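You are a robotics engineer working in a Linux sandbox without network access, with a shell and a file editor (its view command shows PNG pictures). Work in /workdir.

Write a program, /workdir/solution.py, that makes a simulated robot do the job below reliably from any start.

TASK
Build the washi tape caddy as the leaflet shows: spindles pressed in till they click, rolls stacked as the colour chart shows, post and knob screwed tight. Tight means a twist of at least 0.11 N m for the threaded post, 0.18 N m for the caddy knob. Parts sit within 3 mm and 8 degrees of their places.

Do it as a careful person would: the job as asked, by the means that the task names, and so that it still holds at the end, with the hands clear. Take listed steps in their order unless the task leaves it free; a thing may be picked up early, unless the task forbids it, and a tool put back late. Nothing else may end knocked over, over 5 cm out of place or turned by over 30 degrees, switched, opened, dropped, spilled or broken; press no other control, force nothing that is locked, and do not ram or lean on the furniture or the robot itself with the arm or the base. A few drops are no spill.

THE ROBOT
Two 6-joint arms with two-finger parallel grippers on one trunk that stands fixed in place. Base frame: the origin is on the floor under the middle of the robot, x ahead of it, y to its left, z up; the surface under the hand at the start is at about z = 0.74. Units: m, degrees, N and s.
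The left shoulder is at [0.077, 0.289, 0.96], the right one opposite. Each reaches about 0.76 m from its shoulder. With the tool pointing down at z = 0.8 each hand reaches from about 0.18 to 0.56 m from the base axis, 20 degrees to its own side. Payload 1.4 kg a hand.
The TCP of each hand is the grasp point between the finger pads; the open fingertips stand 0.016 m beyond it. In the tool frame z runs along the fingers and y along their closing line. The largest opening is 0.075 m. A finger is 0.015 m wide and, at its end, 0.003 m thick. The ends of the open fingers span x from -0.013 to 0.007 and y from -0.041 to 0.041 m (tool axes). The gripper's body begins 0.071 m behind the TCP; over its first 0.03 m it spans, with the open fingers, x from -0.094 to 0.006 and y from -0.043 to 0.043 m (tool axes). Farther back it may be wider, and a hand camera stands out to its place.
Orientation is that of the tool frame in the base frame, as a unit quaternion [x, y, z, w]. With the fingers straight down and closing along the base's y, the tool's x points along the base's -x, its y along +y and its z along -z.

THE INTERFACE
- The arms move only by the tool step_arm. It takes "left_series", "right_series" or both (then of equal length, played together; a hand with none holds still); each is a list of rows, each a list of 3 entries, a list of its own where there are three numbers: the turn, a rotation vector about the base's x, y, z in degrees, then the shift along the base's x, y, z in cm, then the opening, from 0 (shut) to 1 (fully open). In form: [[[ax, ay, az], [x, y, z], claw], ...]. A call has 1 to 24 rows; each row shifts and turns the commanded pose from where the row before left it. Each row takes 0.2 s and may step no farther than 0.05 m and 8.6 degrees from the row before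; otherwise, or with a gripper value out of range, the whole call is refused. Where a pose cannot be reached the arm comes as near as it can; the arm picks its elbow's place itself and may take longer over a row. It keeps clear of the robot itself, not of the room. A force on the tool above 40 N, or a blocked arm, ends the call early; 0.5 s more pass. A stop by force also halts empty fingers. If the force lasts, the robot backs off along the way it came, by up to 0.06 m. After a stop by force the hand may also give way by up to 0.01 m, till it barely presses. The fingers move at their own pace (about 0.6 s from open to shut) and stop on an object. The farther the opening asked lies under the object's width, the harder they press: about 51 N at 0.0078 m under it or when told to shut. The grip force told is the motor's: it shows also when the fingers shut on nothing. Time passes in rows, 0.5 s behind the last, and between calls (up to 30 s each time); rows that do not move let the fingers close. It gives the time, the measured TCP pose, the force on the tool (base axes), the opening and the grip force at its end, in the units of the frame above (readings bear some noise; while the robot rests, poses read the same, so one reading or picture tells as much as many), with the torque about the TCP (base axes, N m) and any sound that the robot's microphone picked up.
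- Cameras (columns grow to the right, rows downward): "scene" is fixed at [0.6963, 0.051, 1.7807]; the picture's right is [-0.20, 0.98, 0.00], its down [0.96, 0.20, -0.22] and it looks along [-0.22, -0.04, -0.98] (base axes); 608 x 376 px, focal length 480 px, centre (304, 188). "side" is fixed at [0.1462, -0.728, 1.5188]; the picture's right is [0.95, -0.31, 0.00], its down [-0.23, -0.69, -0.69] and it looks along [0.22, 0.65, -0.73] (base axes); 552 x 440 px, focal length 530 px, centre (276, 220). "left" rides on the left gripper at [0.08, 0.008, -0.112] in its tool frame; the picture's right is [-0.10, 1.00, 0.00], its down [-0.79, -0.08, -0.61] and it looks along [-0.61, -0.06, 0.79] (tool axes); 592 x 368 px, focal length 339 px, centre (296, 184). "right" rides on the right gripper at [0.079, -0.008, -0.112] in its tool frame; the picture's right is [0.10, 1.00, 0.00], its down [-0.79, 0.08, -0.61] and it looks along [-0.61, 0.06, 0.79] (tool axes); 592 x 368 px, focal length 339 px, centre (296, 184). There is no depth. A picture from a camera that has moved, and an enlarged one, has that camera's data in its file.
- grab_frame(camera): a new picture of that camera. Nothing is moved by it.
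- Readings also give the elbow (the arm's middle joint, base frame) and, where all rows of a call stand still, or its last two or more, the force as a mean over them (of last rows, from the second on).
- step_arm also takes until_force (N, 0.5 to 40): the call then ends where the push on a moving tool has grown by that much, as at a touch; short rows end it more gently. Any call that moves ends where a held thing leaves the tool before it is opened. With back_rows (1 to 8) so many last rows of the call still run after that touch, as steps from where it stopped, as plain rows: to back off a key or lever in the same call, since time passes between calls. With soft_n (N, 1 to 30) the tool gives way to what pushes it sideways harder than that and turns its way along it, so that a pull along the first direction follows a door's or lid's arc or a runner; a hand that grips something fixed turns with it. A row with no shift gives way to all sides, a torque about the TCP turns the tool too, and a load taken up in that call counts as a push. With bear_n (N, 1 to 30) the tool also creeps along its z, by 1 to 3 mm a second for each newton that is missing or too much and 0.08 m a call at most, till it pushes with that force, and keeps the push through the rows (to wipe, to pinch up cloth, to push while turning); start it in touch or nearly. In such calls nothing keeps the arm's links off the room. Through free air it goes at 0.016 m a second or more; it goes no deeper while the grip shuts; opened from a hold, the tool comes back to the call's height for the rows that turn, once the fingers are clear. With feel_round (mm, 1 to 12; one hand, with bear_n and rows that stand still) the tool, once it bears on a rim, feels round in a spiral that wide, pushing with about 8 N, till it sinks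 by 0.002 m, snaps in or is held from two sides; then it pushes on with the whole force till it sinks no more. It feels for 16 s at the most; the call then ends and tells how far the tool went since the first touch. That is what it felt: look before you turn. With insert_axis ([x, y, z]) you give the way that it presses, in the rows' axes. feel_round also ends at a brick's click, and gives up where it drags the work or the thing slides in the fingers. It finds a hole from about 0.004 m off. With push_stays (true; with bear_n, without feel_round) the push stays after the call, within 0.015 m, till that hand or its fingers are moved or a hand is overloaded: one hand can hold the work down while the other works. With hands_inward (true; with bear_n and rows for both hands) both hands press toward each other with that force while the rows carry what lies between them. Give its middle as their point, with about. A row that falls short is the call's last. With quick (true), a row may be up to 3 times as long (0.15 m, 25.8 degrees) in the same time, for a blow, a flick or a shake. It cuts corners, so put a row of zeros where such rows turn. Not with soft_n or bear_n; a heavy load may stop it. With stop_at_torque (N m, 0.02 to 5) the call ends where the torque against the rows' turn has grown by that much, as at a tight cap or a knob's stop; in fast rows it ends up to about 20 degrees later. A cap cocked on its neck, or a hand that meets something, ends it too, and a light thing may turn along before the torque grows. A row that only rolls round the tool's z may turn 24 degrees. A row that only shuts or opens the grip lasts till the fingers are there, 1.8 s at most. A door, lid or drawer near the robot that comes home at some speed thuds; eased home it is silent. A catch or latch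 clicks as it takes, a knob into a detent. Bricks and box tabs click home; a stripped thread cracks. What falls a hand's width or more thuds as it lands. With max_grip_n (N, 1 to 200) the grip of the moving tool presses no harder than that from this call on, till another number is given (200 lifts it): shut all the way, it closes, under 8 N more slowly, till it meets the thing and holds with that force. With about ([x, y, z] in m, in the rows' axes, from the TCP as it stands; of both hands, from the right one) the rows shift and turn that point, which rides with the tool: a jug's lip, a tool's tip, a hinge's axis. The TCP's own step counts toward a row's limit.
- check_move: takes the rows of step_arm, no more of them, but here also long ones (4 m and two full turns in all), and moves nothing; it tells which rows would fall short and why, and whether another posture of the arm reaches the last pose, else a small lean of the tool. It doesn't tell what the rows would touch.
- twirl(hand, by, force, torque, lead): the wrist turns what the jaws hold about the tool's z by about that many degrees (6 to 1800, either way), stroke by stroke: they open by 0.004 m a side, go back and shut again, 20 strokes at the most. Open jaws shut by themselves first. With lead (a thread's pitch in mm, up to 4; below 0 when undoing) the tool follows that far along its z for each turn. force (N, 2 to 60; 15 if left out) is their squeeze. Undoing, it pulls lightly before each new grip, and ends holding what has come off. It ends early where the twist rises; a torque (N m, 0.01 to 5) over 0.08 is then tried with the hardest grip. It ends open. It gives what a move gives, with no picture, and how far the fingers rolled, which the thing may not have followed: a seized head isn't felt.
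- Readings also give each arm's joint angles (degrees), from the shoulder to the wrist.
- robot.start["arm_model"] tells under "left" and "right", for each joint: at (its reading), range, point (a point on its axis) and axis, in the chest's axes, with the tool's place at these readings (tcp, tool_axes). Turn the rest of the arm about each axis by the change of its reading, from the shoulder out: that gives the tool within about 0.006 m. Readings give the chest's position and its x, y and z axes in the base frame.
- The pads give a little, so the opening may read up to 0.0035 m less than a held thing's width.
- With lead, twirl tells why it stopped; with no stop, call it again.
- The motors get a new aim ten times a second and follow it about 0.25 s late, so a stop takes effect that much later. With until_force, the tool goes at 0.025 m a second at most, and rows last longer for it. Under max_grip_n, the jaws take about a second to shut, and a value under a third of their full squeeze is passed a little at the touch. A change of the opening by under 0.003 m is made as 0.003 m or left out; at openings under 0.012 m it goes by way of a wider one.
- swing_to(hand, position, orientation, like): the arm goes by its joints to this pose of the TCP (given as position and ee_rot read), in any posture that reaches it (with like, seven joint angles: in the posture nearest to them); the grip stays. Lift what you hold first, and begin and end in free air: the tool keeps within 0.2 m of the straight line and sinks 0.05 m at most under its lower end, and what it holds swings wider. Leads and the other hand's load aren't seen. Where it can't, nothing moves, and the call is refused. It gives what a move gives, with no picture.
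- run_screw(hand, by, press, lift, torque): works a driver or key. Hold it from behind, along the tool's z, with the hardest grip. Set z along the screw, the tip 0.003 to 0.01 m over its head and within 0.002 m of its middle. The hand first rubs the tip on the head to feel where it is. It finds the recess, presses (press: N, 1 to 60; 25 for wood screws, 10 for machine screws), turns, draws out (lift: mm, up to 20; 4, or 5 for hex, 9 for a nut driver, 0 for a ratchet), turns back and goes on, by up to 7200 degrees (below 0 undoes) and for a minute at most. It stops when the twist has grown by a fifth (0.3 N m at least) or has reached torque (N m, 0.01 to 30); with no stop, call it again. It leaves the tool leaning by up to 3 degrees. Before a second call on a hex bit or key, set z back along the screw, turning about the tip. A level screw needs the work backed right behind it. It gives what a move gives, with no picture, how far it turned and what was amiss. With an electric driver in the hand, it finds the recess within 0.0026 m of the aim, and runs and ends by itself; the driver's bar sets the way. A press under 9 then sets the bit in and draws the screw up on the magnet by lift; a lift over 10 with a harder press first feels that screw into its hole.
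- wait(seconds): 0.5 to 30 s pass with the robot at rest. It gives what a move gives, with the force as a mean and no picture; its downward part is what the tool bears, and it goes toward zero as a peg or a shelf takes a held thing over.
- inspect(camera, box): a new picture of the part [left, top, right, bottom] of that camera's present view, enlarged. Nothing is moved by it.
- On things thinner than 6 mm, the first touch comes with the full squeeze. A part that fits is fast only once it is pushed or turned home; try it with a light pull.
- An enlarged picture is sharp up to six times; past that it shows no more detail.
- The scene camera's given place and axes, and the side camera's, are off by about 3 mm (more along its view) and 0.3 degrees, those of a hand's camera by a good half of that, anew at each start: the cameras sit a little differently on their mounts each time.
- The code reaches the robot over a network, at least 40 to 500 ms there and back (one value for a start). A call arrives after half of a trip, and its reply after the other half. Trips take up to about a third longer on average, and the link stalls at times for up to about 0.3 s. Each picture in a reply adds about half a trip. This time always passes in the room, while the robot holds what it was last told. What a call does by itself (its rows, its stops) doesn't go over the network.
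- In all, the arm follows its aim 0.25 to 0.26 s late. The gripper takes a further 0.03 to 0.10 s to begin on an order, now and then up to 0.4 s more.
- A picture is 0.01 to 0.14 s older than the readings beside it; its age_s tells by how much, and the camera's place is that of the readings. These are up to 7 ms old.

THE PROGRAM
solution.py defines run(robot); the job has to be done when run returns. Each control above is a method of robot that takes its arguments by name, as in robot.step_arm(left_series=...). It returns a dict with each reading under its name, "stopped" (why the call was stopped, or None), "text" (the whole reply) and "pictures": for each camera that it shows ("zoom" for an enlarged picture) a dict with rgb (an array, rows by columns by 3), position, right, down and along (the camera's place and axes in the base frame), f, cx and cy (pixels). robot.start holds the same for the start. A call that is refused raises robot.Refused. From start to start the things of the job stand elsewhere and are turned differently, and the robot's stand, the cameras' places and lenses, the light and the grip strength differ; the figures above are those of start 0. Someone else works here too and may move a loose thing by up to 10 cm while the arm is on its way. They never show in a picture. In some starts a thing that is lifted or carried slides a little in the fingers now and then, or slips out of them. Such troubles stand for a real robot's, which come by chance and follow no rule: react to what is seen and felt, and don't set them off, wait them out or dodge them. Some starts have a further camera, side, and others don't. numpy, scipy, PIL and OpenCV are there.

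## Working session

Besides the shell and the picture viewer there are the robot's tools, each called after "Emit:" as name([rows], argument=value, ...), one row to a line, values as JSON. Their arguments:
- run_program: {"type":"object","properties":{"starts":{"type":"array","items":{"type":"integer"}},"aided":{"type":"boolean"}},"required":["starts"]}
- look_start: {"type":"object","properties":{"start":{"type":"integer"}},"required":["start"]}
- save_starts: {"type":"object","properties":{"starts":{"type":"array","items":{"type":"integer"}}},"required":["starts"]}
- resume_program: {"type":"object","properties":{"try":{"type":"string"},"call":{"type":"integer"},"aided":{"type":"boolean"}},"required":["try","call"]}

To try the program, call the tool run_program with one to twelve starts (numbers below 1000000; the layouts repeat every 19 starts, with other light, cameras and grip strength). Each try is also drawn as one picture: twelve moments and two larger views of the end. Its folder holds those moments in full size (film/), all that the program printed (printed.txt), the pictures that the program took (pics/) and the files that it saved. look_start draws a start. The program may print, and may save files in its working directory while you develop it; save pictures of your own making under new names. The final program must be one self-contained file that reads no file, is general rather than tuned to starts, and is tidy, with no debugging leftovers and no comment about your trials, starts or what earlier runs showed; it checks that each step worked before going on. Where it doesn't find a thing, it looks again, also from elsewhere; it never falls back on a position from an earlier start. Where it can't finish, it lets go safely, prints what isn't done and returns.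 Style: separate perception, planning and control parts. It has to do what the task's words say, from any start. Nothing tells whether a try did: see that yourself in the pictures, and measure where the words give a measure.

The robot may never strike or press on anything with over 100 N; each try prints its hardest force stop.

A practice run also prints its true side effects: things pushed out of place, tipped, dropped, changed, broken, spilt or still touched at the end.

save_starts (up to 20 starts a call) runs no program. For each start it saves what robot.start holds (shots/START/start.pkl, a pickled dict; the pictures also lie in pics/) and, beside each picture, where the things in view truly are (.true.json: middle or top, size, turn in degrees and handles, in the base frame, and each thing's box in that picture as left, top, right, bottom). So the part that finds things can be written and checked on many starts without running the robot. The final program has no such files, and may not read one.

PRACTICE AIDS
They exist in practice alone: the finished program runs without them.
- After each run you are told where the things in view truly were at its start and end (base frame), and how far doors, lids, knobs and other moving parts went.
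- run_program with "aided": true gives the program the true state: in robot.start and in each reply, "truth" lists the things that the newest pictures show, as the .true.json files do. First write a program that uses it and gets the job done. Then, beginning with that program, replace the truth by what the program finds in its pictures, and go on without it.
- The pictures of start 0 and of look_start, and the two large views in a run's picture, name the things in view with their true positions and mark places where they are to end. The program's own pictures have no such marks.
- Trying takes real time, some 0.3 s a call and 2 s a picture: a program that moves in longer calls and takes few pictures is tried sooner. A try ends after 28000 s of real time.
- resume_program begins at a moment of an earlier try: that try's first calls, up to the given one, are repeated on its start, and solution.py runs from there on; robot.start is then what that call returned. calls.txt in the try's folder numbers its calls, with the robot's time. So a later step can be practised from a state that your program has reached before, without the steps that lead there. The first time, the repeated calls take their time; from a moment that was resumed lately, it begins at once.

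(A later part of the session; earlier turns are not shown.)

```bash
cd /workdir && cat src/70_work.py src/80_job.py
```

```text
class Workbench:
    """Both arms and what they know of the table: moves them about and looks at the work."""

    CALIBRATION_VIEWS = 7
    SEEN, CLEAR = 0.4, 0.62
    SEARCH_TARGETS = [(0.62, 0.05), (0.62, 0.36), (0.3, 0.42), (0.27, 0.1)]

    def __init__(self, robot):
        self.link, self.scene, self.assembly, self.phantoms = Link(robot), Scene(), [], []
        self.arms = {hand: Arm(self.link, hand) for hand in HANDS}
        self.planner = Planner(self.scene, {hand: arm.calibration for hand, arm in self.arms.items()})

    def other(self, arm):
        return self.arms[HANDS[arm.hand == HANDS[0]]]

    @property
    def base(self):
        return self.assembly[0]

    def loose(self, step):
        """The parts on the table that would do for a step."""
        return [part for part in self.scene.all(step.shape) if part not in self.assembly and part.colour == step.colour]

    def blockers(self, *but):
        """All that may stand between a camera and the parts that it looks at."""
        return [part for part in self.scene.parts if part not in but and part.shape not in (MAT, CHART)] + self.own_parts()

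    def own_parts(self):
        return [blocker for arm in self.arms.values() for blocker in (arm.gripper, arm.links)]

    # ---- Getting about

    def travel(self, arm, joints, opening=None):
        """Takes an arm to joint readings, clear of the things on the table."""
        balls = Gripper.balls(round(max(arm.opening, opening or 0), 3))
        if arm.held:
            skin = apply(arm.grip, arm.held.shape.skin(12 * MM))
            balls = np.r_[balls, np.c_[skin, np.zeros(len(skin))]]
        idle = self.other(arm)
        obstacles = self.planner.obstacles(arm.held) + [idle.links, Part(Cluster(Gripper.BULK), idle.pose)]
        route = self.planner.route(arm.hand, arm.joints, joints, balls, obstacles)
        arm.drift, arm.anchored, arm.lag = np.eye(4), False, arm.lag / 2
        arm.asked = arm.asked if opening is None else opening
        arm.follow(route)

    def rest(self, arm, joints):
        if length(joints - arm.joints) > 5 * DEG:
            self.travel(arm, joints)

    def post_lookout(self, arm):
        self.rest(arm, self.planner.lookouts[arm.hand])

    def travel_to(self, arm, pose, opening=None):
        """Takes a hand to a pose, once the other one is out of its way."""
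        self.post_lookout(self.other(arm))
        arm.drift = np.eye(4)
        self.travel(arm, arm.joints_at(pose), opening)

    def park(self):
        for arm in sorted(self.arms.values(), key=lambda arm: abs(arm.pose[1, 3])):
            self.rest(arm, self.planner.parking(arm.hand))

    # ---- Looking over the table

    def survey(self, wanted):
        """Searches the scene camera's view for the parts that are not known."""
        self.park()
        views = self.link.scene_views(Search.WORKSPACE)
        Search(self.scene, views, self.own_parts(), phantoms=self.phantoms).run(wanted)
        return views

    def overview(self, arm, joints):
        """A hand's view of the table from a stance, or None. The known parts in it calibrate the arm."""
        calibration = arm.calibration
        try:
            self.travel(arm, joints)
        except Mishap:
            return None
        picture = self.link.picture(arm.hand)
        read = View.told_pose(picture) @ inverse(calibration.told_camera)
        calibration.see_fingers(picture, arm.opening)
        view = View(picture, arm.pose @ calibration.camera)
        for wide in (False, True)[calibration.doubt(read) > DEG:]:
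            camera, fit = locate_camera(self.scene.parts, view, [arm.gripper, ROBOT_BENCH], wide)
            if fit.support > 0.5:
                break
        if fit.support > self.SEEN:
            calibration.learn(read, camera, fit)
            view.pose = camera
        elif calibration.doubt(read) > DEG:
            return None
        return view, Gripper(view.pose @ inverse(calibration.camera), arm.opening)

    def calibrate(self, arm):
        """Learns how the arm truly stands; gives the overviews that it took for that."""
        arm.calibration.see_fingers(self.link.lenses[arm.hand], self.link.robot.start[f"{arm.hand}_grip_width"])
        stances, overviews = list(self.planner.calibration_stances(arm.hand, self.CALIBRATION_VIEWS)), []
        joints = stances[0]
        while stances:
            stances.sort(key=lambda stance: abs(stance - joints).max())
            joints = stances.pop(0)
            overviews.append(self.overview(arm, joints))
        self.travel(arm, self.planner.parking(arm.hand))
        return [overview for overview in overviews if overview]

    def search_closely(self, wanted):
        """Goes over the table with the hands' cameras till the wanted parts are found."""
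        for arm in self.arms.values():
            self.park()
            for x, y in self.SEARCH_TARGETS:
                if Search.lacks(self.scene, wanted):
                    target = np.array([x, y * np.sign(arm.linkage.origin[1]), TopView.LEVEL])
                    overview = self.overview(arm, self.planner.search_stance(arm.hand, target))
                    if overview:
                        Search.within_sight(self.scene, *overview).run(wanted)

    # ---- Looking at the assembly

    def follow_assembly(self, view, shift, spin):
        """Finds the base, which is loose, within a shift and a spin of where it was."""
        centre = self.base.pose[:3, 3]
        fit = seek_edges(self.assembly, [view], centre, spread([0.02, 0.02, 3], [3, 3, 0.05]), 2 * MM,
                         self.blockers(*self.assembly), shifts_within(shift, 3 * MM, X, Y), turns_within(spin, 4 * DEG, Z, centre))
        note("  follow", fit)
        if fit.support > self.SEEN:
            moved = fit.motion @ self.base.pose
            motion = frame(np.r_[moved[:2, 3], centre[2]], turn(Z * bearing(moved[:3, 0]))) @ inverse(self.base.pose)
            for part in self.assembly:
                part.pose = motion @ part.pose
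        return fit.support > self.SEEN

    def find_assembly(self):
        """Looks for the base in the scene camera, with the arms out of the way."""
        self.park()
        for shift in (0.03, 0.12):
            view = View(self.link.picture("scene", None, bounds(self.assembly, shift)))
            if self.follow_assembly(view, shift, 56 * DEG):
                return
        raise Mishap("the base is not found")

    def anchor(self, arm, view):
        """Corrects an arm's drift, and its view, by the sight of the assembly."""
        centre, doubt = self.base.pose[:3, 3], spread([0.4, 0.4, 1.5], 3)
        blockers = self.blockers(*self.assembly)
        fit = fit_edges(self.assembly, [view], centre, doubt, 7 * MM, blockers)
        if fit.support < self.CLEAR:
            wide = seek_edges(self.assembly, [view], centre, doubt, 2 * MM, blockers,
                              shifts_within(12 * MM, 3 * MM, X, Y, Z), turns_within(4 * DEG, 4 * DEG, Z, centre))
            fit = max(fit, wide, key=lambda fit: fit.merit)
        note("  anchor", arm.hand, fit)
        arm.anchored = fit.support > self.SEEN
        if arm.anchored:
            arm.drift, view.pose = inverse(fit.motion) @ arm.drift, inverse(fit.motion) @ view.pose
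            if arm.held:
                arm.held.pose = arm.pose @ arm.grip
        return arm.anchored

    def watch(self, watcher, parts=(), spin=12 * DEG):
        """The idle hand's view of some parts at the assembly, or None if it doesn't show the base.

        Once the hand is anchored, its views tell how the base moves.
        """
        view = watcher.look(np.r_[bounds([*parts, *self.assembly], 15 * MM)])
        seen = self.follow_assembly(view, 12 * MM, spin) if watcher.anchored else self.anchor(watcher, view)
        return view if seen else None

    def both_views(self, arm, part):
        """The views of a part at the assembly through the other hand's camera and through the hand's own."""
        side = self.watch(self.other(arm), [part])
        own = arm.look(np.r_[bounds([part], 10 * MM), bounds([self.base], 2 * MM)])
        if not self.anchor(arm, own) and side is None:
            raise Mishap("the base is not where it was")
        return [own] if side is None else [own, side]

    def see_held(self, arm):
        """Finds how the held part stands to the assembly; it may have slid or turned between the pads."""
        part, views = arm.held, self.both_views(arm, arm.held)
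        axes, pads = arm.pose[:3, :3], apply(arm.pose, Z * 9 * MM)
        fit = seek_edges([part], views, pads, spread((0.5, 1.5, 0.5), (1.5, 0.7, 1.5), axes), MM, self.blockers(part),
                         shifts_within(16 * MM, 1.5 * MM, axes[:, 0], axes[:, 2]), turns_within(21 * DEG, 3 * DEG, axes[:, 1], pads))
        note("  held", fit)
        if fit.support < self.SEEN:
            raise Mishap(f"the {part.name} is not seen in the hand")
        part.pose = fit.motion @ part.pose
        arm.grip = inverse(arm.pose) @ part.pose

    def see_seated(self, part, step, views):
        """How far above its seat a part stands; infinite if it is not seen there."""
        seat, middle = self.base.pose @ step.seat, step.entries[0] / 2
        yaw = bearing(seat[:3, 0]) if part.shape is PLATE else bearing(part.pose[:3, 0])
        guess = part.at(frame(seat[:3, 3] + Z * middle, turn(Z * yaw)))
        play = {ROLL: 1.5, PLATE: 0.6}.get(part.shape, 0.25)
        shifts = shifts_within(middle + 2 * MM, 0.75 * MM, Z)[:, None] @ shifts_within(play * MM, 1.4 * MM, X, Y)
        fit = seek_edges([guess], views, guess.middle, spread(play, (play, play, 1.5)), 0.8 * MM, self.blockers(part),
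                         shifts.reshape(-1, 4, 4))
        note("  seated", fit, (apply(fit.motion, guess.pose[:3, 3]) - seat[:3, 3]) / MM)
        if fit.support < self.SEEN:
            return np.inf
        part.pose = fit.motion @ guess.pose
        return part.pose[2, 3] - seat[2, 3]


class Handling:
    """What the hands do with a part: take it up, bring it to its seat and make it fast."""

    ARM_DOUBT = spread(0.4, 2.5)
    PECKS, PECK_DEPTH, PECK_RISE = 12, 5.5 * MM, 3.5 * MM
    TORQUES = {POST: 0.2, KNOB: 0.3}
    STROKES = 32

    def __init__(self, bench):
        self.bench, self.planner = bench, bench.planner
        self.handled, self.last_hold = None, None

    # ---- Picking up and setting down

    def grasp(self, part, transfer, lift=Planner.PICK_LIFT):
        """Closes a hand on a part; None if the part is not quite where the transfer expects it."""
        bench, grasps = self.bench, GRASPS[part.shape]
        arm, hold = bench.arms[transfer.hand], inverse(part.pose) @ transfer.pick
        self.handled, self.last_hold = part, (arm.hand, hold)
        if transfer.cost > Planner.WORST_COST:
            raise Mishap(f"no hand can get at the {part.name}")
        bench.travel_to(arm, raised(transfer.pick, lift), grasps.width + 2 * Planner.PICK_MARGIN)
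        view, blockers = arm.look(bounds([part], 0.035)), bench.blockers(part)
        doubt = self.ARM_DOUBT + rest_doubt(part, 1.5)
        fit = fit_edges([part], [view], part.middle, doubt, 7 * MM, blockers)
        if fit.support < bench.CLEAR or abs(part.axis[2]) < 0.5:
            spin = 24 * DEG * (abs(part.axis[2]) < 0.5 or part.shape is PLATE)
            wide = seek_edges([part], [view], part.middle, doubt, 1.5 * MM, blockers,
                              shifts_within(24 * MM, 2 * MM, X, Y), turns_within(spin, 4 * DEG, Z, part.middle))
            fit = max(fit, wide, key=lambda fit: fit.merit)
        note("pick", part.name, arm.hand, transfer.cost, fit)
        if fit.support < bench.SEEN:
            bench.phantoms.append(part.at(part.pose))
            raise Mishap(f"the {part.name} is not where it was")
        if length(fit.pivot - part.middle) > 8 * MM or length(turn_vector(fit.motion[:3, :3])) > 8 * DEG:
            part.pose = fit.motion @ part.pose
            return None
        arm.drift = inverse(fit.motion) @ arm.drift
        arm.move(raised(transfer.pick, 0.7 * lift), raised(transfer.pick, 0.5 * MM), pace=0.015)
        arm.settle(transfer.pick, 1.2 * MM)
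        arm.shut(grasps.squeeze)
        note("shut", arm.opening, arm.told("grasp_force"), dif(arm.pose, transfer.pick))
        if not arm.spans(part.shape):
            raise Mishap(f"the fingers did not close on the {part.name}")
        miss = inverse(transfer.pick) @ arm.pose
        arm.held, arm.grip = part, frame(-miss[:3, 3] * [1, 0, 1]) @ inverse(hold)
        return arm

    def fetch(self, step):
        """Takes up the handiest part for a step, in a grasp that suits its seat; by way of the mat if need be."""
        choices = self.bench.loose(step)
        if not choices:
            raise Mishap(f"the {step.name} is not found")
        for _ in range(6):
            part, transfer = self.planner.choose(choices, step)
            arm, choices = self.grasp(part, transfer), [part]
            if arm:
                arm.move(raised(arm.pose, Planner.PICK_LIFT), pace=0.02)
                if transfer.stop is None:
                    return arm
                self.set_down(arm, [transfer.stop])
        raise Mishap(f"the {step.name} could not be taken up")

    def set_down(self, arm, stops):
        """Lays the held part on the mat, in the first of some poses that the hand can bring it to."""
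        part, hold = arm.held, inverse(arm.grip)[None]
        options = ((self.planner.picks(arm.hand, part, stop, hold), stop) for stop in stops)
        best = None
        for stances, stop in options:
            if best is None or stances.best[0] < best[0].best[0]:
                best = stances, stop
            if stances.best[0] < Stances.EASY:
                break
        if best is None or best[0].best[0] > Planner.WORST_COST:
            raise Mishap(f"the {part.name} can't be laid down")
        down, stop = best[0].pose(0), best[1]
        note("set down", part.name, stop[:3, 3], best[0].best[0])
        self.bench.travel_to(arm, raised(down, 30 * MM))
        arm.move(raised(down, 12 * MM), pace=0.015)
        arm.bear(raised(down, -3 * MM))
        self.let_go(arm, raised(down, Planner.PICK_LIFT), Planner.PICK_MARGIN)
        part.pose = stop

    def let_go(self, arm, retreat, margin):
        arm.open(GRASPS[arm.held.shape].width + 2 * margin)
        arm.move(retreat, pace=0.02)

    # ---- Bringing a part to its seat

    def present(self, arm, step):
        """Carries the held part to above its seat; gives the pose on the base at which it is to be let go."""
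        bench, part = self.bench, arm.held
        if bench.watch(bench.other(arm)) is None:
            raise Mishap("the base is not where it was")
        for _ in range(3):
            grip = arm.grip
            stances = self.planner.places(arm.hand, part, step, inverse(grip)[None])
            note("place", stances.best[0], "lean", angle_between(stances.pose(0)[:3, 2], -Z) / DEG)
            if stances.best[0] > Planner.WORST_COST:
                break
            release = inverse(bench.base.pose) @ stances.pose(0) @ grip
            bench.travel_to(arm, self.over(step, release, step.lift) @ inverse(grip))
            bench.see_held(arm)
            slid = difference(arm.grip, grip)
            if length(slid[:3]) < 5 * DEG and length(slid[3:]) < 7 * MM:
                return release
        raise Mishap(f"the {part.name} sits badly in the hand")

    def over(self, step, release, height):
        """The pose of a part at a height over its seat."""
        return self.bench.base.pose @ raised(release, step.seat[2, 3] + height - release[2, 3])

    def engage(self, arm, step, release):
        """Sets the held part onto its peg or into its hole.

        It is lowered a little way; where it is stopped short it is lifted, set right by what
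        the cameras show, and tried again. After some misses the tries go round the likeliest place.
        """
        bench, part = self.bench, arm.held
        entries, bias, pecks = list(step.entries), np.zeros(3), 0
        for _ in range(self.PECKS + 6):
            aside = 1.1 * step.play * heading(pecks * 137 * DEG) * (pecks > 2 and pecks % 3 > 0)
            above, below = (shifted(self.over(step, release, entries[0] + rise), aside - bias) @ inverse(arm.grip)
                            for rise in (self.PECK_RISE, -self.PECK_DEPTH))
            miss = difference(self.over(step, release, entries[0] + self.PECK_RISE), part.pose)
            corner = raised(arm.pose, miss[5]) if miss[5] > 0 else raised(above, -miss[5])
            if length(miss[3:]) > 9 * step.play or length(miss[3:5]) > 3.5 * step.play:
                note("align", miss / UN)
                arm.move(corner, above, pace=0.012)
                bench.see_held(arm)
                continue
            arm.lead(arm.path(corner, above), 0.01)
            arm.queue()
            arm.bear(below, pace=0.003)
            bench.see_held(arm)
            error = difference(part.pose, self.over(step, release, entries[0]))
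            note("peck", pecks, "before", miss / UN, "after", error / UN, "aside", aside[:2] / MM, arm.told("wrist_force"))
            if error[5] > -2 * MM:
                bias += 0.5 * np.r_[error[3:5] - aside[:2], 0]
                pecks += 1
            else:
                entries.pop(0)
                if not entries:
                    step.part = part
                    return
            if pecks == self.PECKS:
                break
        raise Mishap(f"the {part.name} does not go on")

    # ---- Making it fast

    def slide_home(self, arm, step, release):
        """Lowers a roll or the plate as far as the fingers have room, and lets it go."""
        part = arm.held
        down, up = (self.over(step, release, height) @ inverse(arm.grip)
                    for height in (release[2, 3] - step.seat[2, 3] - 0.5 * MM, step.clear + 12 * MM))
        arm.bear(down, pace=0.01)
        note("slid", dif(arm.pose, down), arm.told("wrist_force"))
        if arm.pose[2, 3] > down[2, 3] + 8 * MM:
            arm.bear(arm.pose)
        self.let_go(arm, up, Planner.PLACE_MARGIN)
        step.fastened = True

    def press_home(self, arm, step, release):
        """Presses a spindle down, harder and harder, till it clicks."""
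        link = self.bench.link
        home = raised(arm.pose, (self.bench.base.pose @ step.seat)[2, 3] - arm.held.pose[2, 3])
        link.clicked = False
        for push in (10, 15, 20, 25, 30):
            if not link.clicked and length(arm.told("wrist_force")) < 31:
                arm.bear(home, push=push, pace=0.012)
                note("press", push, dif(arm.pose, home), arm.told("wrist_force"), arm.told("torque"))
        arm.bear(home, pace=0.02)
        note("eased", dif(arm.pose, home), arm.told("wrist_force"))
        self.let_go(arm, self.planner.way_out(arm.hand, home, 35 * MM), Planner.PICK_MARGIN)
        step.fastened = True

    def screw_home(self, arm, step, release):
        """Turns the post or the knob stroke by stroke, till it has twice held against the torque.

        The hand presses down while it turns, so that the loose base doesn't turn along.
        """
        bench, part, grasps = self.bench, arm.held, GRASPS[step.shape]
        upright = self.over(step, release, 1.5 * MM)
        arc = shifted(self.planner.stroke(arm.hand, part.at(upright), self.last_hold[1]), -upright[:3, 3])
        note("stroke", len(arc) * 4)
        arm.held, holds = None, 0
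        for _ in range(self.STROKES):
            poses = shifted(arc, self.over(step, release, 1.5 * MM)[:3, 3])
            self.turn_back(arm, poses, grasps.width)
            view = bench.watch(bench.other(arm), [part], 56 * DEG)
            height = bench.see_seated(part, step, [view]) if view else np.inf
            if holds and MM < height < np.inf:
                holds = 0
            if holds == 2:
                break
            poses = shifted(arc, self.over(step, release, 1.5 * MM)[:3, 3])
            holds += self.turn_on(arm, poses, step.shape, holds > 0)
        else:
            raise Mishap(f"the {part.name} does not get tight")
        ladder(self, arm, step, release, arc)
        arm.move(self.planner.way_out(arm.hand, arm.pose, 40 * MM), pace=0.02)
        step.fastened = True

    def turn_back(self, arm, poses, width):
        """Eases the press, opens the fingers and goes back to the start of the stroke."""
        here = int(np.argmin([length(difference(pose, arm.pose)[:3]) for pose in poses]))
        arm.lead(arm.wanted[None], 0.02)
        arm.queue()
        arm.asked = width + 2 * Planner.PICK_MARGIN
        arm.queue()
        arm.lead(arm.path(*poses[here::-1]), ease=0.1)
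        arm.finish()

    def turn_on(self, arm, poses, shape, slowly):
        """Grips, presses and turns through one stroke; tells whether the torque has stopped it."""
        joints, push = arm.joints_at(poses[:13] if slowly else poses), 12 if slowly else 8
        arm.lead(joints[:1])
        arm.asked = 0.0
        arm.queue()
        arm.lead(joints[:1], 0.015, push)
        arm.finish(max_grip_n=GRASPS[shape].squeeze)
        if not arm.spans(shape):
            raise Mishap(f"the fingers did not close on the {shape.name}")
        start, width = arm.pose, arm.opening
        arm.lead(joints, push=push, ease=0.1, turn_pace=2.5 * DEG if slowly else Arm.TURN_PACE)
        stopped = arm.play(stop_at_torque=self.TORQUES[shape])
        note("turned", dif(arm.pose, start)[2], dif(arm.pose, poses[int(np.argmin([length(difference(pose, arm.pose)[:3]) for pose in poses]))]), width, arm.opening, arm.told("wrist_force"), arm.told("torque"))
        if stopped and "torque" not in stopped:
            raise Mishap(f"the {arm.hand} arm was stopped: {stopped}")
        return bool(stopped)


def note(*words):
    pass


class Job:
    """Goes through the steps of the leaflet, and puts right what goes wrong."""

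    ATTEMPTS = 7
    HOME = {POST: 1.0 * MM, SPINDLE: 1.0 * MM, ROLL: 2.5 * MM, PLATE: 2.0 * MM, KNOB: 1.3 * MM}

    def __init__(self, robot):
        self.bench = Workbench(robot)
        self.hands, self.steps = Handling(self.bench), []

    def prepare(self):
        """Finds the parts, reads the chart and calibrates the arms."""
        bench, scene = self.bench, self.bench.scene
        chart = None
        for _ in range(3):
            if chart is None or not scene.all(BASE):
                views = bench.survey(Search.USUAL)
                chart = read_chart(scene, views, bench.own_parts()) if scene.all(CHART) else None
        if not scene.all(BASE):
            raise Mishap("the base is not found")
        base = scene.the(BASE)
        base.pose = frame(base.pose[:3, 3], turn(Z * wrap(bearing(base.pose[:3, 0]), 120 * DEG)))
        bench.assembly = [base]
        bench.planner.take_stock()
        note("parts", len(scene.parts), chart)
        for arm in bench.arms.values():
            for view, gripper in bench.calibrate(arm):
                if Search.lacks(scene, Search.USUAL):
                    Search.within_sight(scene, view, gripper).run(Search.USUAL)
                if chart is None and scene.all(CHART):
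                    chart = read_chart(scene, [view], [gripper])
            note("calibration", len(arm.calibration.sightings), arm.calibration.offsets / DEG, len(scene.parts))
        bench.search_closely(Search.USUAL)
        bench.planner.take_stock()
        if chart is None:
            raise Mishap("the colour chart can't be read")
        self.steps = leaflet_steps(chart)

    def work(self):
        while self.steps:
            step = self.steps[0]
            for attempt in range(self.ATTEMPTS):
                try:
                    note("STEP", step.name, self.bench.link.reply["time"])
                    if attempt:
                        self.recover(step)
                    self.perform(step)
                    break
                except Mishap as mishap:
                    note("MISHAP", mishap)
                    trouble = mishap
                    step.failures += [self.hands.last_hold] * (self.hands.last_hold is not None)
            else:
                raise trouble
            self.bench.assembly.append(step.part)
            self.steps.pop(0)
            ckpt(self, len(self.bench.assembly) - 1)

    def perform(self, step):
        """Does a step, or what is left of it, and checks that the part is home."""
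        bench, hands = self.bench, self.hands
        if step.part is None:
            arm = hands.fetch(step)
            release = hands.present(arm, step)
            hands.engage(arm, step, release)
        else:
            seat = bench.base.pose @ step.seat
            if step.part.pose[2, 3] - seat[2, 3] < self.HOME[step.shape] and (step.fastened or not GRASPS[step.shape].push):
                return
            arm = hands.grasp(step.part, bench.planner.regrip(step.part, step), step.lift + 10 * MM)
            if arm is None:
                raise Mishap(f"the {step.name} has moved")
            release = inverse(bench.base.pose) @ step.part.pose
            release[:3, 3] = step.seat[:3, 3]
        make_fast = {POST: hands.screw_home, KNOB: hands.screw_home, SPINDLE: hands.press_home}
        make_fast.get(step.shape, hands.slide_home)(arm, step, release)
        step.part.pose = hands.over(step, release, 0)
        if not bench.see_seated(step.part, step, bench.both_views(arm, step.part)) < self.HOME[step.shape]:
            raise Mishap(f"the {step.name} is not seen to be home")

    def empty_hands(self, step):
        """Lets go of what is on its seat, lays down what else is held, and lifts the hands clear."""
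        bench = self.bench
        for arm in bench.arms.values():
            arm.rows = []
            if arm.held is None or arm.held is step.part or not arm.spans(arm.held.shape):
                if arm.asked == 0:
                    arm.lead(arm.wanted[None])
                    arm.queue()
                    arm.open(min(max(arm.opening, GRASPS[step.shape].width) + 8 * MM, Gripper.FULL_OPENING))
            rise = bench.base.pose[2, 3] + 0.12 - arm.pose[2, 3]
            if arm.held:
                rise = min(rise + 0.03, 25 * MM)
            if rise > 5 * MM:
                arm.move(bench.planner.way_out(arm.hand, arm.pose, rise), pace=0.012)
            if arm.held:
                self.hands.set_down(arm, bench.planner.stops(arm.held))

    def recover(self, step):
        """Frees the hands, and finds out anew where the base and the loose parts are."""
        bench, scene = self.bench, self.bench.scene
        self.empty_hands(step)
        scene.parts = [part for part in scene.parts if part in bench.assembly or part is not self.hands.handled]
        bench.find_assembly()
        if step.part and self.on_seat(step):
            return
        loose = [part for part in scene.parts if part not in bench.assembly and part.shape not in (MAT, CHART)]
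        scene.parts = [part for part in scene.parts if part not in loose]
        views = bench.survey(Search.USUAL)
        Search.restore(scene, loose)
        wanted = [kind for kind in Search.USUAL + Search.FALLEN if kind[0] is step.shape]
        if self.lacks(step):
            Search(scene, views, bench.own_parts(), phantoms=bench.phantoms).run(wanted)
        if self.lacks(step) and not self.on_seat(step):
            bench.search_closely(wanted)

    def lacks(self, step):
        """Whether fewer parts of the step's kind are known than the steps that are left need."""
        needed = [other for other in self.steps if (other.shape, other.colour) == (step.shape, step.colour)]
        return len(self.bench.loose(step)) < len(needed)

    def on_seat(self, step):
        """Looks from both sides whether the step's part stands on its seat, and notes it if so."""
        bench = self.bench
        part = Part(step.shape, bench.base.pose @ step.seat, step.colour)
        for arm in bench.arms.values():
            bench.post_lookout(arm)
        views = [bench.watch(arm, [part.at(raised(part.pose, step.entries[0]))]) for arm in bench.arms.values()]
        views = [view for view in views if view]
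        if views and np.isfinite(bench.see_seated(part, step, views)):
            bench.scene.parts.append(part)
            step.part = self.hands.handled = part
        else:
            step.part, step.fastened = None, False
        return step.part is not None
```

```bash
cd /workdir && cat x_dev.py x_3.py mock.py replay.py devlib.py t_spot.py t_cal.py
```

```text
# ---------------- dev harness
import pickle, io, traceback, time, os, sys
np.set_printoptions(precision=2, suppress=True, linewidth=200)
SHAPES = {s.name: s for s in (MAT, CHART, BASE, RACK, PLATE, ROLL, POST, SPINDLE, KNOB, BENCH, LEAFLET)}
class Rec:
    def __init__(s, robot, first=0):
        s.robot, s.start, s.Refused, s.log, s.n = robot, robot.start, robot.Refused, [('start', {}, s.pack(robot.start))], first
    def pack(s, r):
        r = dict(r); r['pictures'] = {k: dict(p, rgb=cv2.imencode('.png', np.ascontiguousarray(p['rgb']), [cv2.IMWRITE_PNG_COMPRESSION, 1])[1]) for k, p in (r.get('pictures') or {}).items()}; return r
    def __getattr__(s, name):
        def f(**a):
            s.n += 1; r = getattr(s.robot, name)(**a); s.log.append((name, a, s.pack(r)))
            extra = [l for l in r['text'].split('\n') if not l.startswith(('time', 'left_', 'right_', 'chest', 'left joints', 'right joints'))]
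            if name not in ('grab_frame', 'inspect') and (extra or r['stopped']): LOG.write(f'   [{s.n}] {r["stopped"]} {extra}\n')
            return r
        return f
LOG = io.StringIO(); REC = None
def fmt(w):
    if isinstance(w, Fit): return f'sup={w.support:.2f}/{w.seen} d={dif(w.motion @ frame(apply(inverse(w.motion), w.pivot)), frame(apply(inverse(w.motion), w.pivot)))} sd={np.sqrt(np.diag(w.covariance)) / UN}'
    if isinstance(w, float): return f'{w:.4g}'
    return str(w)
UN = np.r_[[DEG] * 3, [MM] * 3]
def dif(a, b): return difference(a, b) / UN
def note(*words): LOG.write(f'[{REC.n if REC else 0}] ' + ' '.join(map(fmt, words)) + '\n')
class Pk(pickle.Pickler):
    def persistent_id(s, o):
        if isinstance(o, Rec): return 'robot'
        if isinstance(o, Shape) and SHAPES.get(o.name) is o: return o.name
    def reducer_override(s, o):
        if isinstance(o, type) and globals().get(o.__name__) is o and o.__module__ == Pk.__module__: return eval, (f'__import__("builtins").DEVG["{o.__name__}"]',)
        return NotImplemented
class Un(pickle.Unpickler):
    def persistent_load(s, i): return REC if i == 'robot' else SHAPES[i]
import builtins; builtins.DEVG = globals()
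def ckpt(obj, name):
    if getattr(REC.robot, 'replay', False) is not True:
        Pk(open(f'ck_{name}.pkl', 'wb')).dump((REC.n, obj))
    note('CKPT', name, 'cpu', time.process_time())
def load(path):
    REC.n, obj = Un(open(path, 'rb')).load(); return obj
def run(robot):
    global REC
    REC = Rec(robot)
    try: experiment(REC)
    except Exception: print(traceback.format_exc()[-900:])
    finally:
        if getattr(robot, 'replay', False) is not True:
            pickle.dump(REC.log, open('record.pkl', 'wb')); open('notes.txt', 'w').write(LOG.getvalue())
        print('calls', REC.n, 'cpu', round(time.process_time()))
def which(robot):
    import glob
    p = np.array(robot.start['pictures']['scene']['position'])
    for f in glob.glob('/workdir/shots/*/start.pkl'):
        if length(np.array(pickle.load(open(f, 'rb'))['pictures']['scene']['position']) - p) < 1e-4: return int(f.split('/')[-2])
    return -1
class Finished(BaseException): pass
def ladder(J, arm, poses, part, release):
    if not ((ID in (4, 6) and part.shape is POST) or (ID in (3, 7) and part.shape is KNOB)): return
    grasps = GRASPS[part.shape]
    def truth():
        return [(t['name'], t.get('turn'), t.get('turned')) for t in (J.bench.link.reply.get('truth') or []) if 'post' in t.get('name', '') or 'knob' in t.get('name', '')]
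    for torque, push in ((0.2, 3), (0.3, 3), (0.3, 10), (0.45, 10), (0.6, 15), (0.8, 15), (1.2, 15)):
        arm.asked = grasps.width + 2 * Planner.PICK_MARGIN
        back = poses[:1 + int(np.argmin([length(difference(pose, arm.pose)[:3]) for pose in poses]))][::-1]
        arm.play([arm.row()] + arm.rows_through(back, ease=0.1))
        arm.shut(grasps.squeeze); arm.sink(push * MM); p0 = arm.pose
        note('LADDER', torque, push, arm.told('wrist_force'), arm.told('torque'))
        rows = [arm.rows_through([b], start=a, ease=0)[0] for a, b in zip(poses, poses[1:13])]
        for k in range(3):
            stopped = arm.send(rows[4 * k:4 * k + 4], stop_at_torque=torque) if torque == 1.2 else arm.send(rows, stop_at_torque=torque)
            note('  rolled', dif(arm.pose, p0), stopped, arm.told('wrist_force'), arm.told('torque'))
            if stopped or torque != 1.2: break
        if not stopped: arm.sink(-push * MM)
        J.bench.see_seated(arm, part, release, 0.3); J.bench.see_assembly()
        note('  truth', J.bench.link.robot.log[-1][2].get('truth') and [t for t in J.bench.link.robot.log[-1][2]['truth'] if 'post' in str(t)[:60] or 'knob' in str(t)[:60]])
    arm.open(0.05); arm.move(raised(arm.pose, 0.03))
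    raise Finished
def experiment(robot):
    global ID
    ID = which(robot) if getattr(robot.robot, 'replay', False) is not True else -1
    J = Job(robot); J.prepare(); ckpt(J, 0)
    try: J.work()
    except Finished: pass
    print('done', J.done, [l for l in LOG.getvalue().split('\n') if 'MISHAP' in l or 'WARN' in l][:8])
"""kinematic mock: perception is stubbed, catches exceptions and planning failures"""
from replay import *
import time,traceback
from scipy.spatial.transform import Rotation as Ro
def mock(i,extra,verbose=False):
    G=program(*extra); frame,MM=G['frame'],.001
    st=pickle.load(open(f'/workdir/shots/{i}/start.pkl','rb')); M=pickle.load(open('/workdir/tmp/maps.pkl','rb'))[i]
    class R:
        replay=True; Refused=Exception; start=st
        def __init__(s):
            s.p={h:frame(st[h+'_position'],Ro.from_quat(st[h+'_ee_rot']).as_matrix()) for h in G['HANDS']}; s.w=dict(left=.075,right=.075); s.t=0; s.pics=0; s.n=0; s.turned=0
        def reply(s,stopped=None,text=''):
            r=dict(st,stopped=stopped,text=text,pictures={},time=round(s.t,1))
            for h,p in s.p.items(): r.update({h+'_position':p[:3,3].tolist(),h+'_ee_rot':Ro.from_matrix(p[:3,:3]).as_quat().tolist(),h+'_grip_width':s.w[h],h+'_wrist_force':[0,0,0],h+'_mean force':[0,0,0]})
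            return r
        def step_arm(s,**a):
            stopped=None; n=0
            for h in G['HANDS']:
                rows=a.get(h+'_series')
                if rows is None: continue
                assert 1<=len(rows)<=24; n=len(rows)
                for t,d,c in rows:
                    assert np.linalg.norm(t)<=8.6 and np.linalg.norm(d)<=5 and 0<=c<=1,(t,d,c)
                    s.p[h]=G['stepped'](s.p[h],np.r_[np.radians(t),np.array(d)/100]); w=c*.075
                    L=G['Linkage']([.06,.3 if h=='left' else -.3,.96]); sl=L.slack(L.joints(s.p[h]))
                    if sl<-.01: print('  out of range',h,np.degrees(L.joints(s.p[h])).round(),[f.name for f in traceback.extract_stack() if 'src' in f.filename][-5:-2],[l for l in G['LOG'].getvalue().split('\n') if 'STEP' in l][-1:])
                    if c==0: w=G['CUR'][0]
                    if abs(w-s.w[h])>.002: s.t+=.4
                    s.w[h]=w
                    if 'stop_at_torque' in a:
                        s.turned+=abs(t[2])
                        if s.turned>1500: stopped='the torque grew'; break
            s.t+=.2*n+.8; return s.reply(stopped,'click')
        def grab_frame(s,camera): s.pics+=1; p=st['pictures'][camera]; return dict(s.reply(),pictures={camera:p,'zoom':p})
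        def inspect(s,camera,box):
            p=st['pictures'][camera]; assert box[0]>=0 and box[1]>=0 and box[2]<=p['rgb'].shape[1] and box[3]<=p['rgb'].shape[0],box
            return s.grab_frame(camera)
    r=R(); G['CUR']=[0]; W=G['Workbench']
    G['fit_edges']=lambda parts,views,pivot,doubt,reach,blockers=(),start=None: G['Fit'](np.eye(4),pivot,doubt,.9,100)
    def run(self,wanted):
        if not self.scene.parts:
            self.scene.parts=[G['Part'](G['SHAPES'][n],p,c) for n,p,c in M]
            if not self.scene.all(G['POST']): self.scene.parts.append(G['Part'](G['POST'],G['shifted'](frame(self.scene.the(G['BASE']).pose[:3,3]),[.07,-.135,-.0175])))
    G['Search'].run=run; W.calibrate=lambda s,a:[]
    G['read_chart']=lambda *a:{'back':['black','brown','grey','white'],'left':['red','orange','yellow','pink'],'right':['purple','blue','teal','green']}
    pick=W.pick
    def p2(s,part,T): G['CUR'][0]=G['GRASPS'][part.shape].width-.001; r.turned=0; return pick(s,part,T)
    W.pick=p2; W.see_seated=lambda s,arm,part,seat,play:0.
    route=G['Planner'].route
    def r2(s,hand,start,goal,balls,obs):
        J=route(s,hand,start,goal,balls,obs); c=s.calibrations[hand]; g=G['room'](G['placed'](c.linkage.tool(J),balls),obs)
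        if g.min()<min(g[0],g[-1],.012)-.001: print('  tight route',hand,np.round([g[0],g.min(),g[-1]],3))
        return J
    G['Planner'].route=r2
    t=time.time(); G['run'](r); L=G['LOG'].getvalue().split('\n')
    print(i,'sim',round(r.t),'pics',r.pics,[l for l in L if 'MISHAP' in l][:3],sum('STEP' in l for l in L),flush=True)
    if verbose: print('\n'.join(l[:100] for l in L if any(k in l for k in ('STEP','pick','place','stroke'))))
if __name__=='__main__':
    for i in sys.argv[2:]: mock(int(i),sys.argv[1].split(','),len(sys.argv)==3)
"""usage: from replay import *; G=program('x_1.py'); play(G,'runs/009_start0')"""
import os; os.environ['OMP_NUM_THREADS']='1'; os.environ['OPENBLAS_NUM_THREADS']='1'
import glob,pickle,cv2,numpy as np,sys
from mont import mont
def unpack(r): return dict(r,pictures={k:dict(p,rgb=cv2.imdecode(p['rgb'],1)) for k,p in r['pictures'].items()})
class End(BaseException): pass
class Replay:
    replay=True; Refused=type('Refused',(Exception,),{})
    def __init__(s,folder,skip=0,stop=10**9): s.log=pickle.load(open(folder+'/record.pkl','rb')); s.k=skip; s.stop=stop; s.start=unpack(s.log[0][2])
    def __getattr__(s,name):
        def f(**a):
            s.k+=1
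            if s.k>=min(len(s.log),s.stop): raise End('end of record')
            if s.log[s.k][0]!=name and {name,s.log[s.k][0]}!={'inspect','grab_frame'}: raise End(f'diverged at {s.k}: {name} vs {s.log[s.k][0]}')
            r=unpack(s.log[s.k][2])
            if r['pictures']: p=list(r['pictures'].values())[0]; r['pictures']={'zoom':p,a['camera']:p}
            return r
        return f
def program(*extra):
    G={'__name__':'solution'}
    for f in sorted(glob.glob('/workdir/src/[0-9]*.py'))+['/workdir/x_dev.py',*extra]: exec(compile(open(f).read(),f,'exec'),G)
    return G
def watch(G):
    """records every edge fit as (call, view copy, parts after, blockers, fit)"""
    fits=[]; inner=G['fit_edges']
    def fe(parts,views,pivot,doubt,reach,blockers=(),start=None):
        f=inner(parts,views,pivot,doubt,reach,blockers,start); import copy
        fits.append((G['REC'].n,[copy.copy(v) for v in views],[p.at(f.motion@p.pose) for p in parts],[copy.copy(b) for b in blockers],f)); return f
    G['fit_edges']=fe; return fits
def overlay(G,item,k=0):
    n,views,parts,blockers,f=item; v=views[k]; im=v.rgb.copy(); rows=G['visible_edges'](parts,v.eye,blockers); rows=rows[v.shows(rows[:,:3])]
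    for u in v.project(rows[:,:3]): cv2.circle(im,(int(u[0]),int(u[1])),1,(0,255,255),-1)
    cv2.putText(im,f'{n} {parts[0].name} {f.support:.2f}',(4,16),0,.55,(255,0,0),2); return im
def play(G,folder,**k):
    try: G['run'](Replay(folder,**k))
    except End as e: print(e)
import glob,json,pickle,time,os
os.environ['OMP_NUM_THREADS']='1'; os.environ['OPENBLAS_NUM_THREADS']='1'
for _f in sorted(glob.glob('/workdir/src/[0-9]*.py')): exec(compile(open(_f).read(),_f,'exec'))
from PIL import Image
from mont import mont
np.set_printoptions(precision=4,suppress=True,linewidth=170)
def loadpic(path):
    p=json.load(open(path.replace('.png','.json'))); p['rgb']=np.array(Image.open(path).convert('RGB')); return p
def start(i): return pickle.load(open(f'/workdir/shots/{i}/start.pkl','rb'))
def truth(i):
    d={}
    for f in glob.glob(f'/workdir/shots/{i%19}/pics/*.true.json'):
        for t in json.load(open(f))['things']: d[(t['name'],tuple(t['centre']))]=t
    return list(d.values())
def draw(view,parts,blockers=(),im=None,col=(0,255,255)):
    im=view.rgb.copy() if im is None else im
    if not parts: return im
    rows=visible_edges(parts,view.eye,blockers); rows=rows[view.shows(rows[:,:3])]
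    for u in view.project(rows[:,:3]): im[int(u[1]),int(u[0])]=col
    return im
def read_pose(r,h): return frame(r[h+'_position'],Rotation.from_quat(r[h+'_ee_rot']).as_matrix())
def stitched(tiles):
    T=list(tiles.values()); c=np.array([[t['cx'],t['cy']] for t in T]); top=c.max(0); off=np.round(top-c).astype(int)
    H,W=T[0]['rgb'].shape[:2]; im=np.zeros((off[:,1].max()+H,off[:,0].max()+W,3),np.uint8)
    for t,(u,v) in zip(T,off): im[v:v+t['rgb'].shape[0],u:u+t['rgb'].shape[1]]=t['rgb']
    return View(dict(T[0],rgb=im,cx=top[0],cy=top[1]))
def collected(i):
    st,tiles,log=pickle.load(open(f'/workdir/runs/008_start{i}/log.pkl','rb')); return st,stitched(tiles),log
SH={s.name:s for s in (MAT,CHART,BASE,RACK,PLATE,ROLL,POST,SPINDLE,KNOB)}
def cut(V,parts,c=None,r=.055,n=220,blockers=()):
    c=parts[0].middle if c is None else c
    v=max(V,key=lambda v:np.minimum(v.project(c),v.size-v.project(c)).min()); s=n/2/(r*v.focal/v.local(c)[2]); u=v.project(c)
    M=np.array([[s,0,n/2-s*u[0]+(s-1)/2],[0,s,n/2-s*u[1]+(s-1)/2]]); im=cv2.warpAffine(v.rgb,M,(n,n),flags=cv2.INTER_CUBIC)
    w=View(dict(rgb=im,f=v.focal*s,cx=n/2-s*(u[0]-v.centre[0]),cy=n/2-s*(u[1]-v.centre[1])),v.pose)
    return draw(w,parts,blockers,col=(255,0,0))
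from devlib import *
import devlib
def survey_views(i):
    st,tiles,log=pickle.load(open(f'/workdir/runs/008_start{i}/log.pkl','rb'))
    return st,[View(t) for t in tiles.values()],log
def load_map(i):
    sc=Scene(); sc.parts=[Part(SH[n],p,c) for n,p,c in pickle.load(open('tmp/maps.pkl','rb'))[i]]; return sc
if __name__=='__main__':
  out={}; devlib.DEBUG=True
  for i in range(10):
    st,V,log=survey_views(i); t=time.time(); sc=Scene(); print(i,end='')
    S=Search(sc,V); S.run(Search.USUAL); ch=read_chart(sc,V)
    T=[t for t in st['truth']+truth(i) if 'roll' in t['name']]; bad=[]
    for p in sc.all(ROLL):
        q=min(T,key=lambda t:length(t['centre']-p.middle))
        if not q['name'].startswith(p.colour) or abs(q['centre'][2]-p.middle[2])>.0021 or abs(angle_between(p.axis,Z)/DEG-q['tilt'])>6: bad.append((p.colour,q['name'],q['centre'][2],q['tilt'],p.middle,round(angle_between(p.axis,Z)/DEG)))
    print(f'\n   {time.time()-t:.0f}s',len(sc.parts),ch=={'back':['black','brown','grey','white'],'left':['red','orange','yellow','pink'],'right':['purple','blue','teal','green']} or ch,bad)
    out[i]=[(p.shape.name,p.pose,p.colour) for p in sc.parts]
  pickle.dump(out,open('tmp/maps.pkl','wb'))
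from t_spot import *
import sys
def calibrate(i,n=7,verbose=True):
    st,V,log=survey_views(i); sc=load_map(i); out={}
    for h,g in zip(HANDS,(1,-1)):
        nom=inverse(read_pose(st,h))@View(st['pictures'][h]).pose
        C=Calibration(Linkage([.06,.3*g,.96]),nom); line=f'{i}{h[0]} '; errs=[]; views=[]; t=time.time()
        for k,(hh,r,pic) in enumerate([x for x in log if x[0]==h]):
            C.see_fingers(pic,r[h+'_grip_width']) if k<n else 0; read=View(pic).pose@inverse(nom); tool=C.true(read); v=View(pic,tool@C.camera); d=C.doubt(read)
            cam,f=locate_camera(sc.parts,v,[Gripper(tool,r[h+'_grip_width']),ROBOT_BENCH],d>1.0*DEG)
            if f.support<.45 and d<=DEG: cam,f=locate_camera(sc.parts,v,[Gripper(tool,r[h+'_grip_width']),ROBOT_BENCH],True)
            e=difference(cam@inverse(C.camera),tool)
            line+=f'{"w" if d>DEG else ""}{f.support:.2f} '
            if k>=n: errs.append(e)
            elif f.support>.45: C.learn(read,cam,f)
            views.append((read,pic,r[h+'_grip_width'],cam,f))
        if verbose: print(line,f'{time.time()-t:.0f}s test deg',np.linalg.norm(np.array(errs)[:,:3],axis=1).__truediv__(DEG).round(2),'mm',(np.linalg.norm(np.array(errs)[:,3:],axis=1)/MM).round(1),'mount',(C.values[15:]/MM).round(1),'off',(C.offsets/DEG).round(0))
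        out[h]=(C.values,nom,views)
    return out
if __name__=='__main__':
    R={i:calibrate(i) for i in range(10)}
    for i in R:
        for h in HANDS: R[i][h]=(R[i][h][0],R[i][h][1],[(a,None,c,d,(f.motion,f.pivot,f.covariance,f.support,f.seen)) for a,b,c,d,f in R[i][h][2]])
    pickle.dump(R,open('tmp/cal.pkl','wb'))
```

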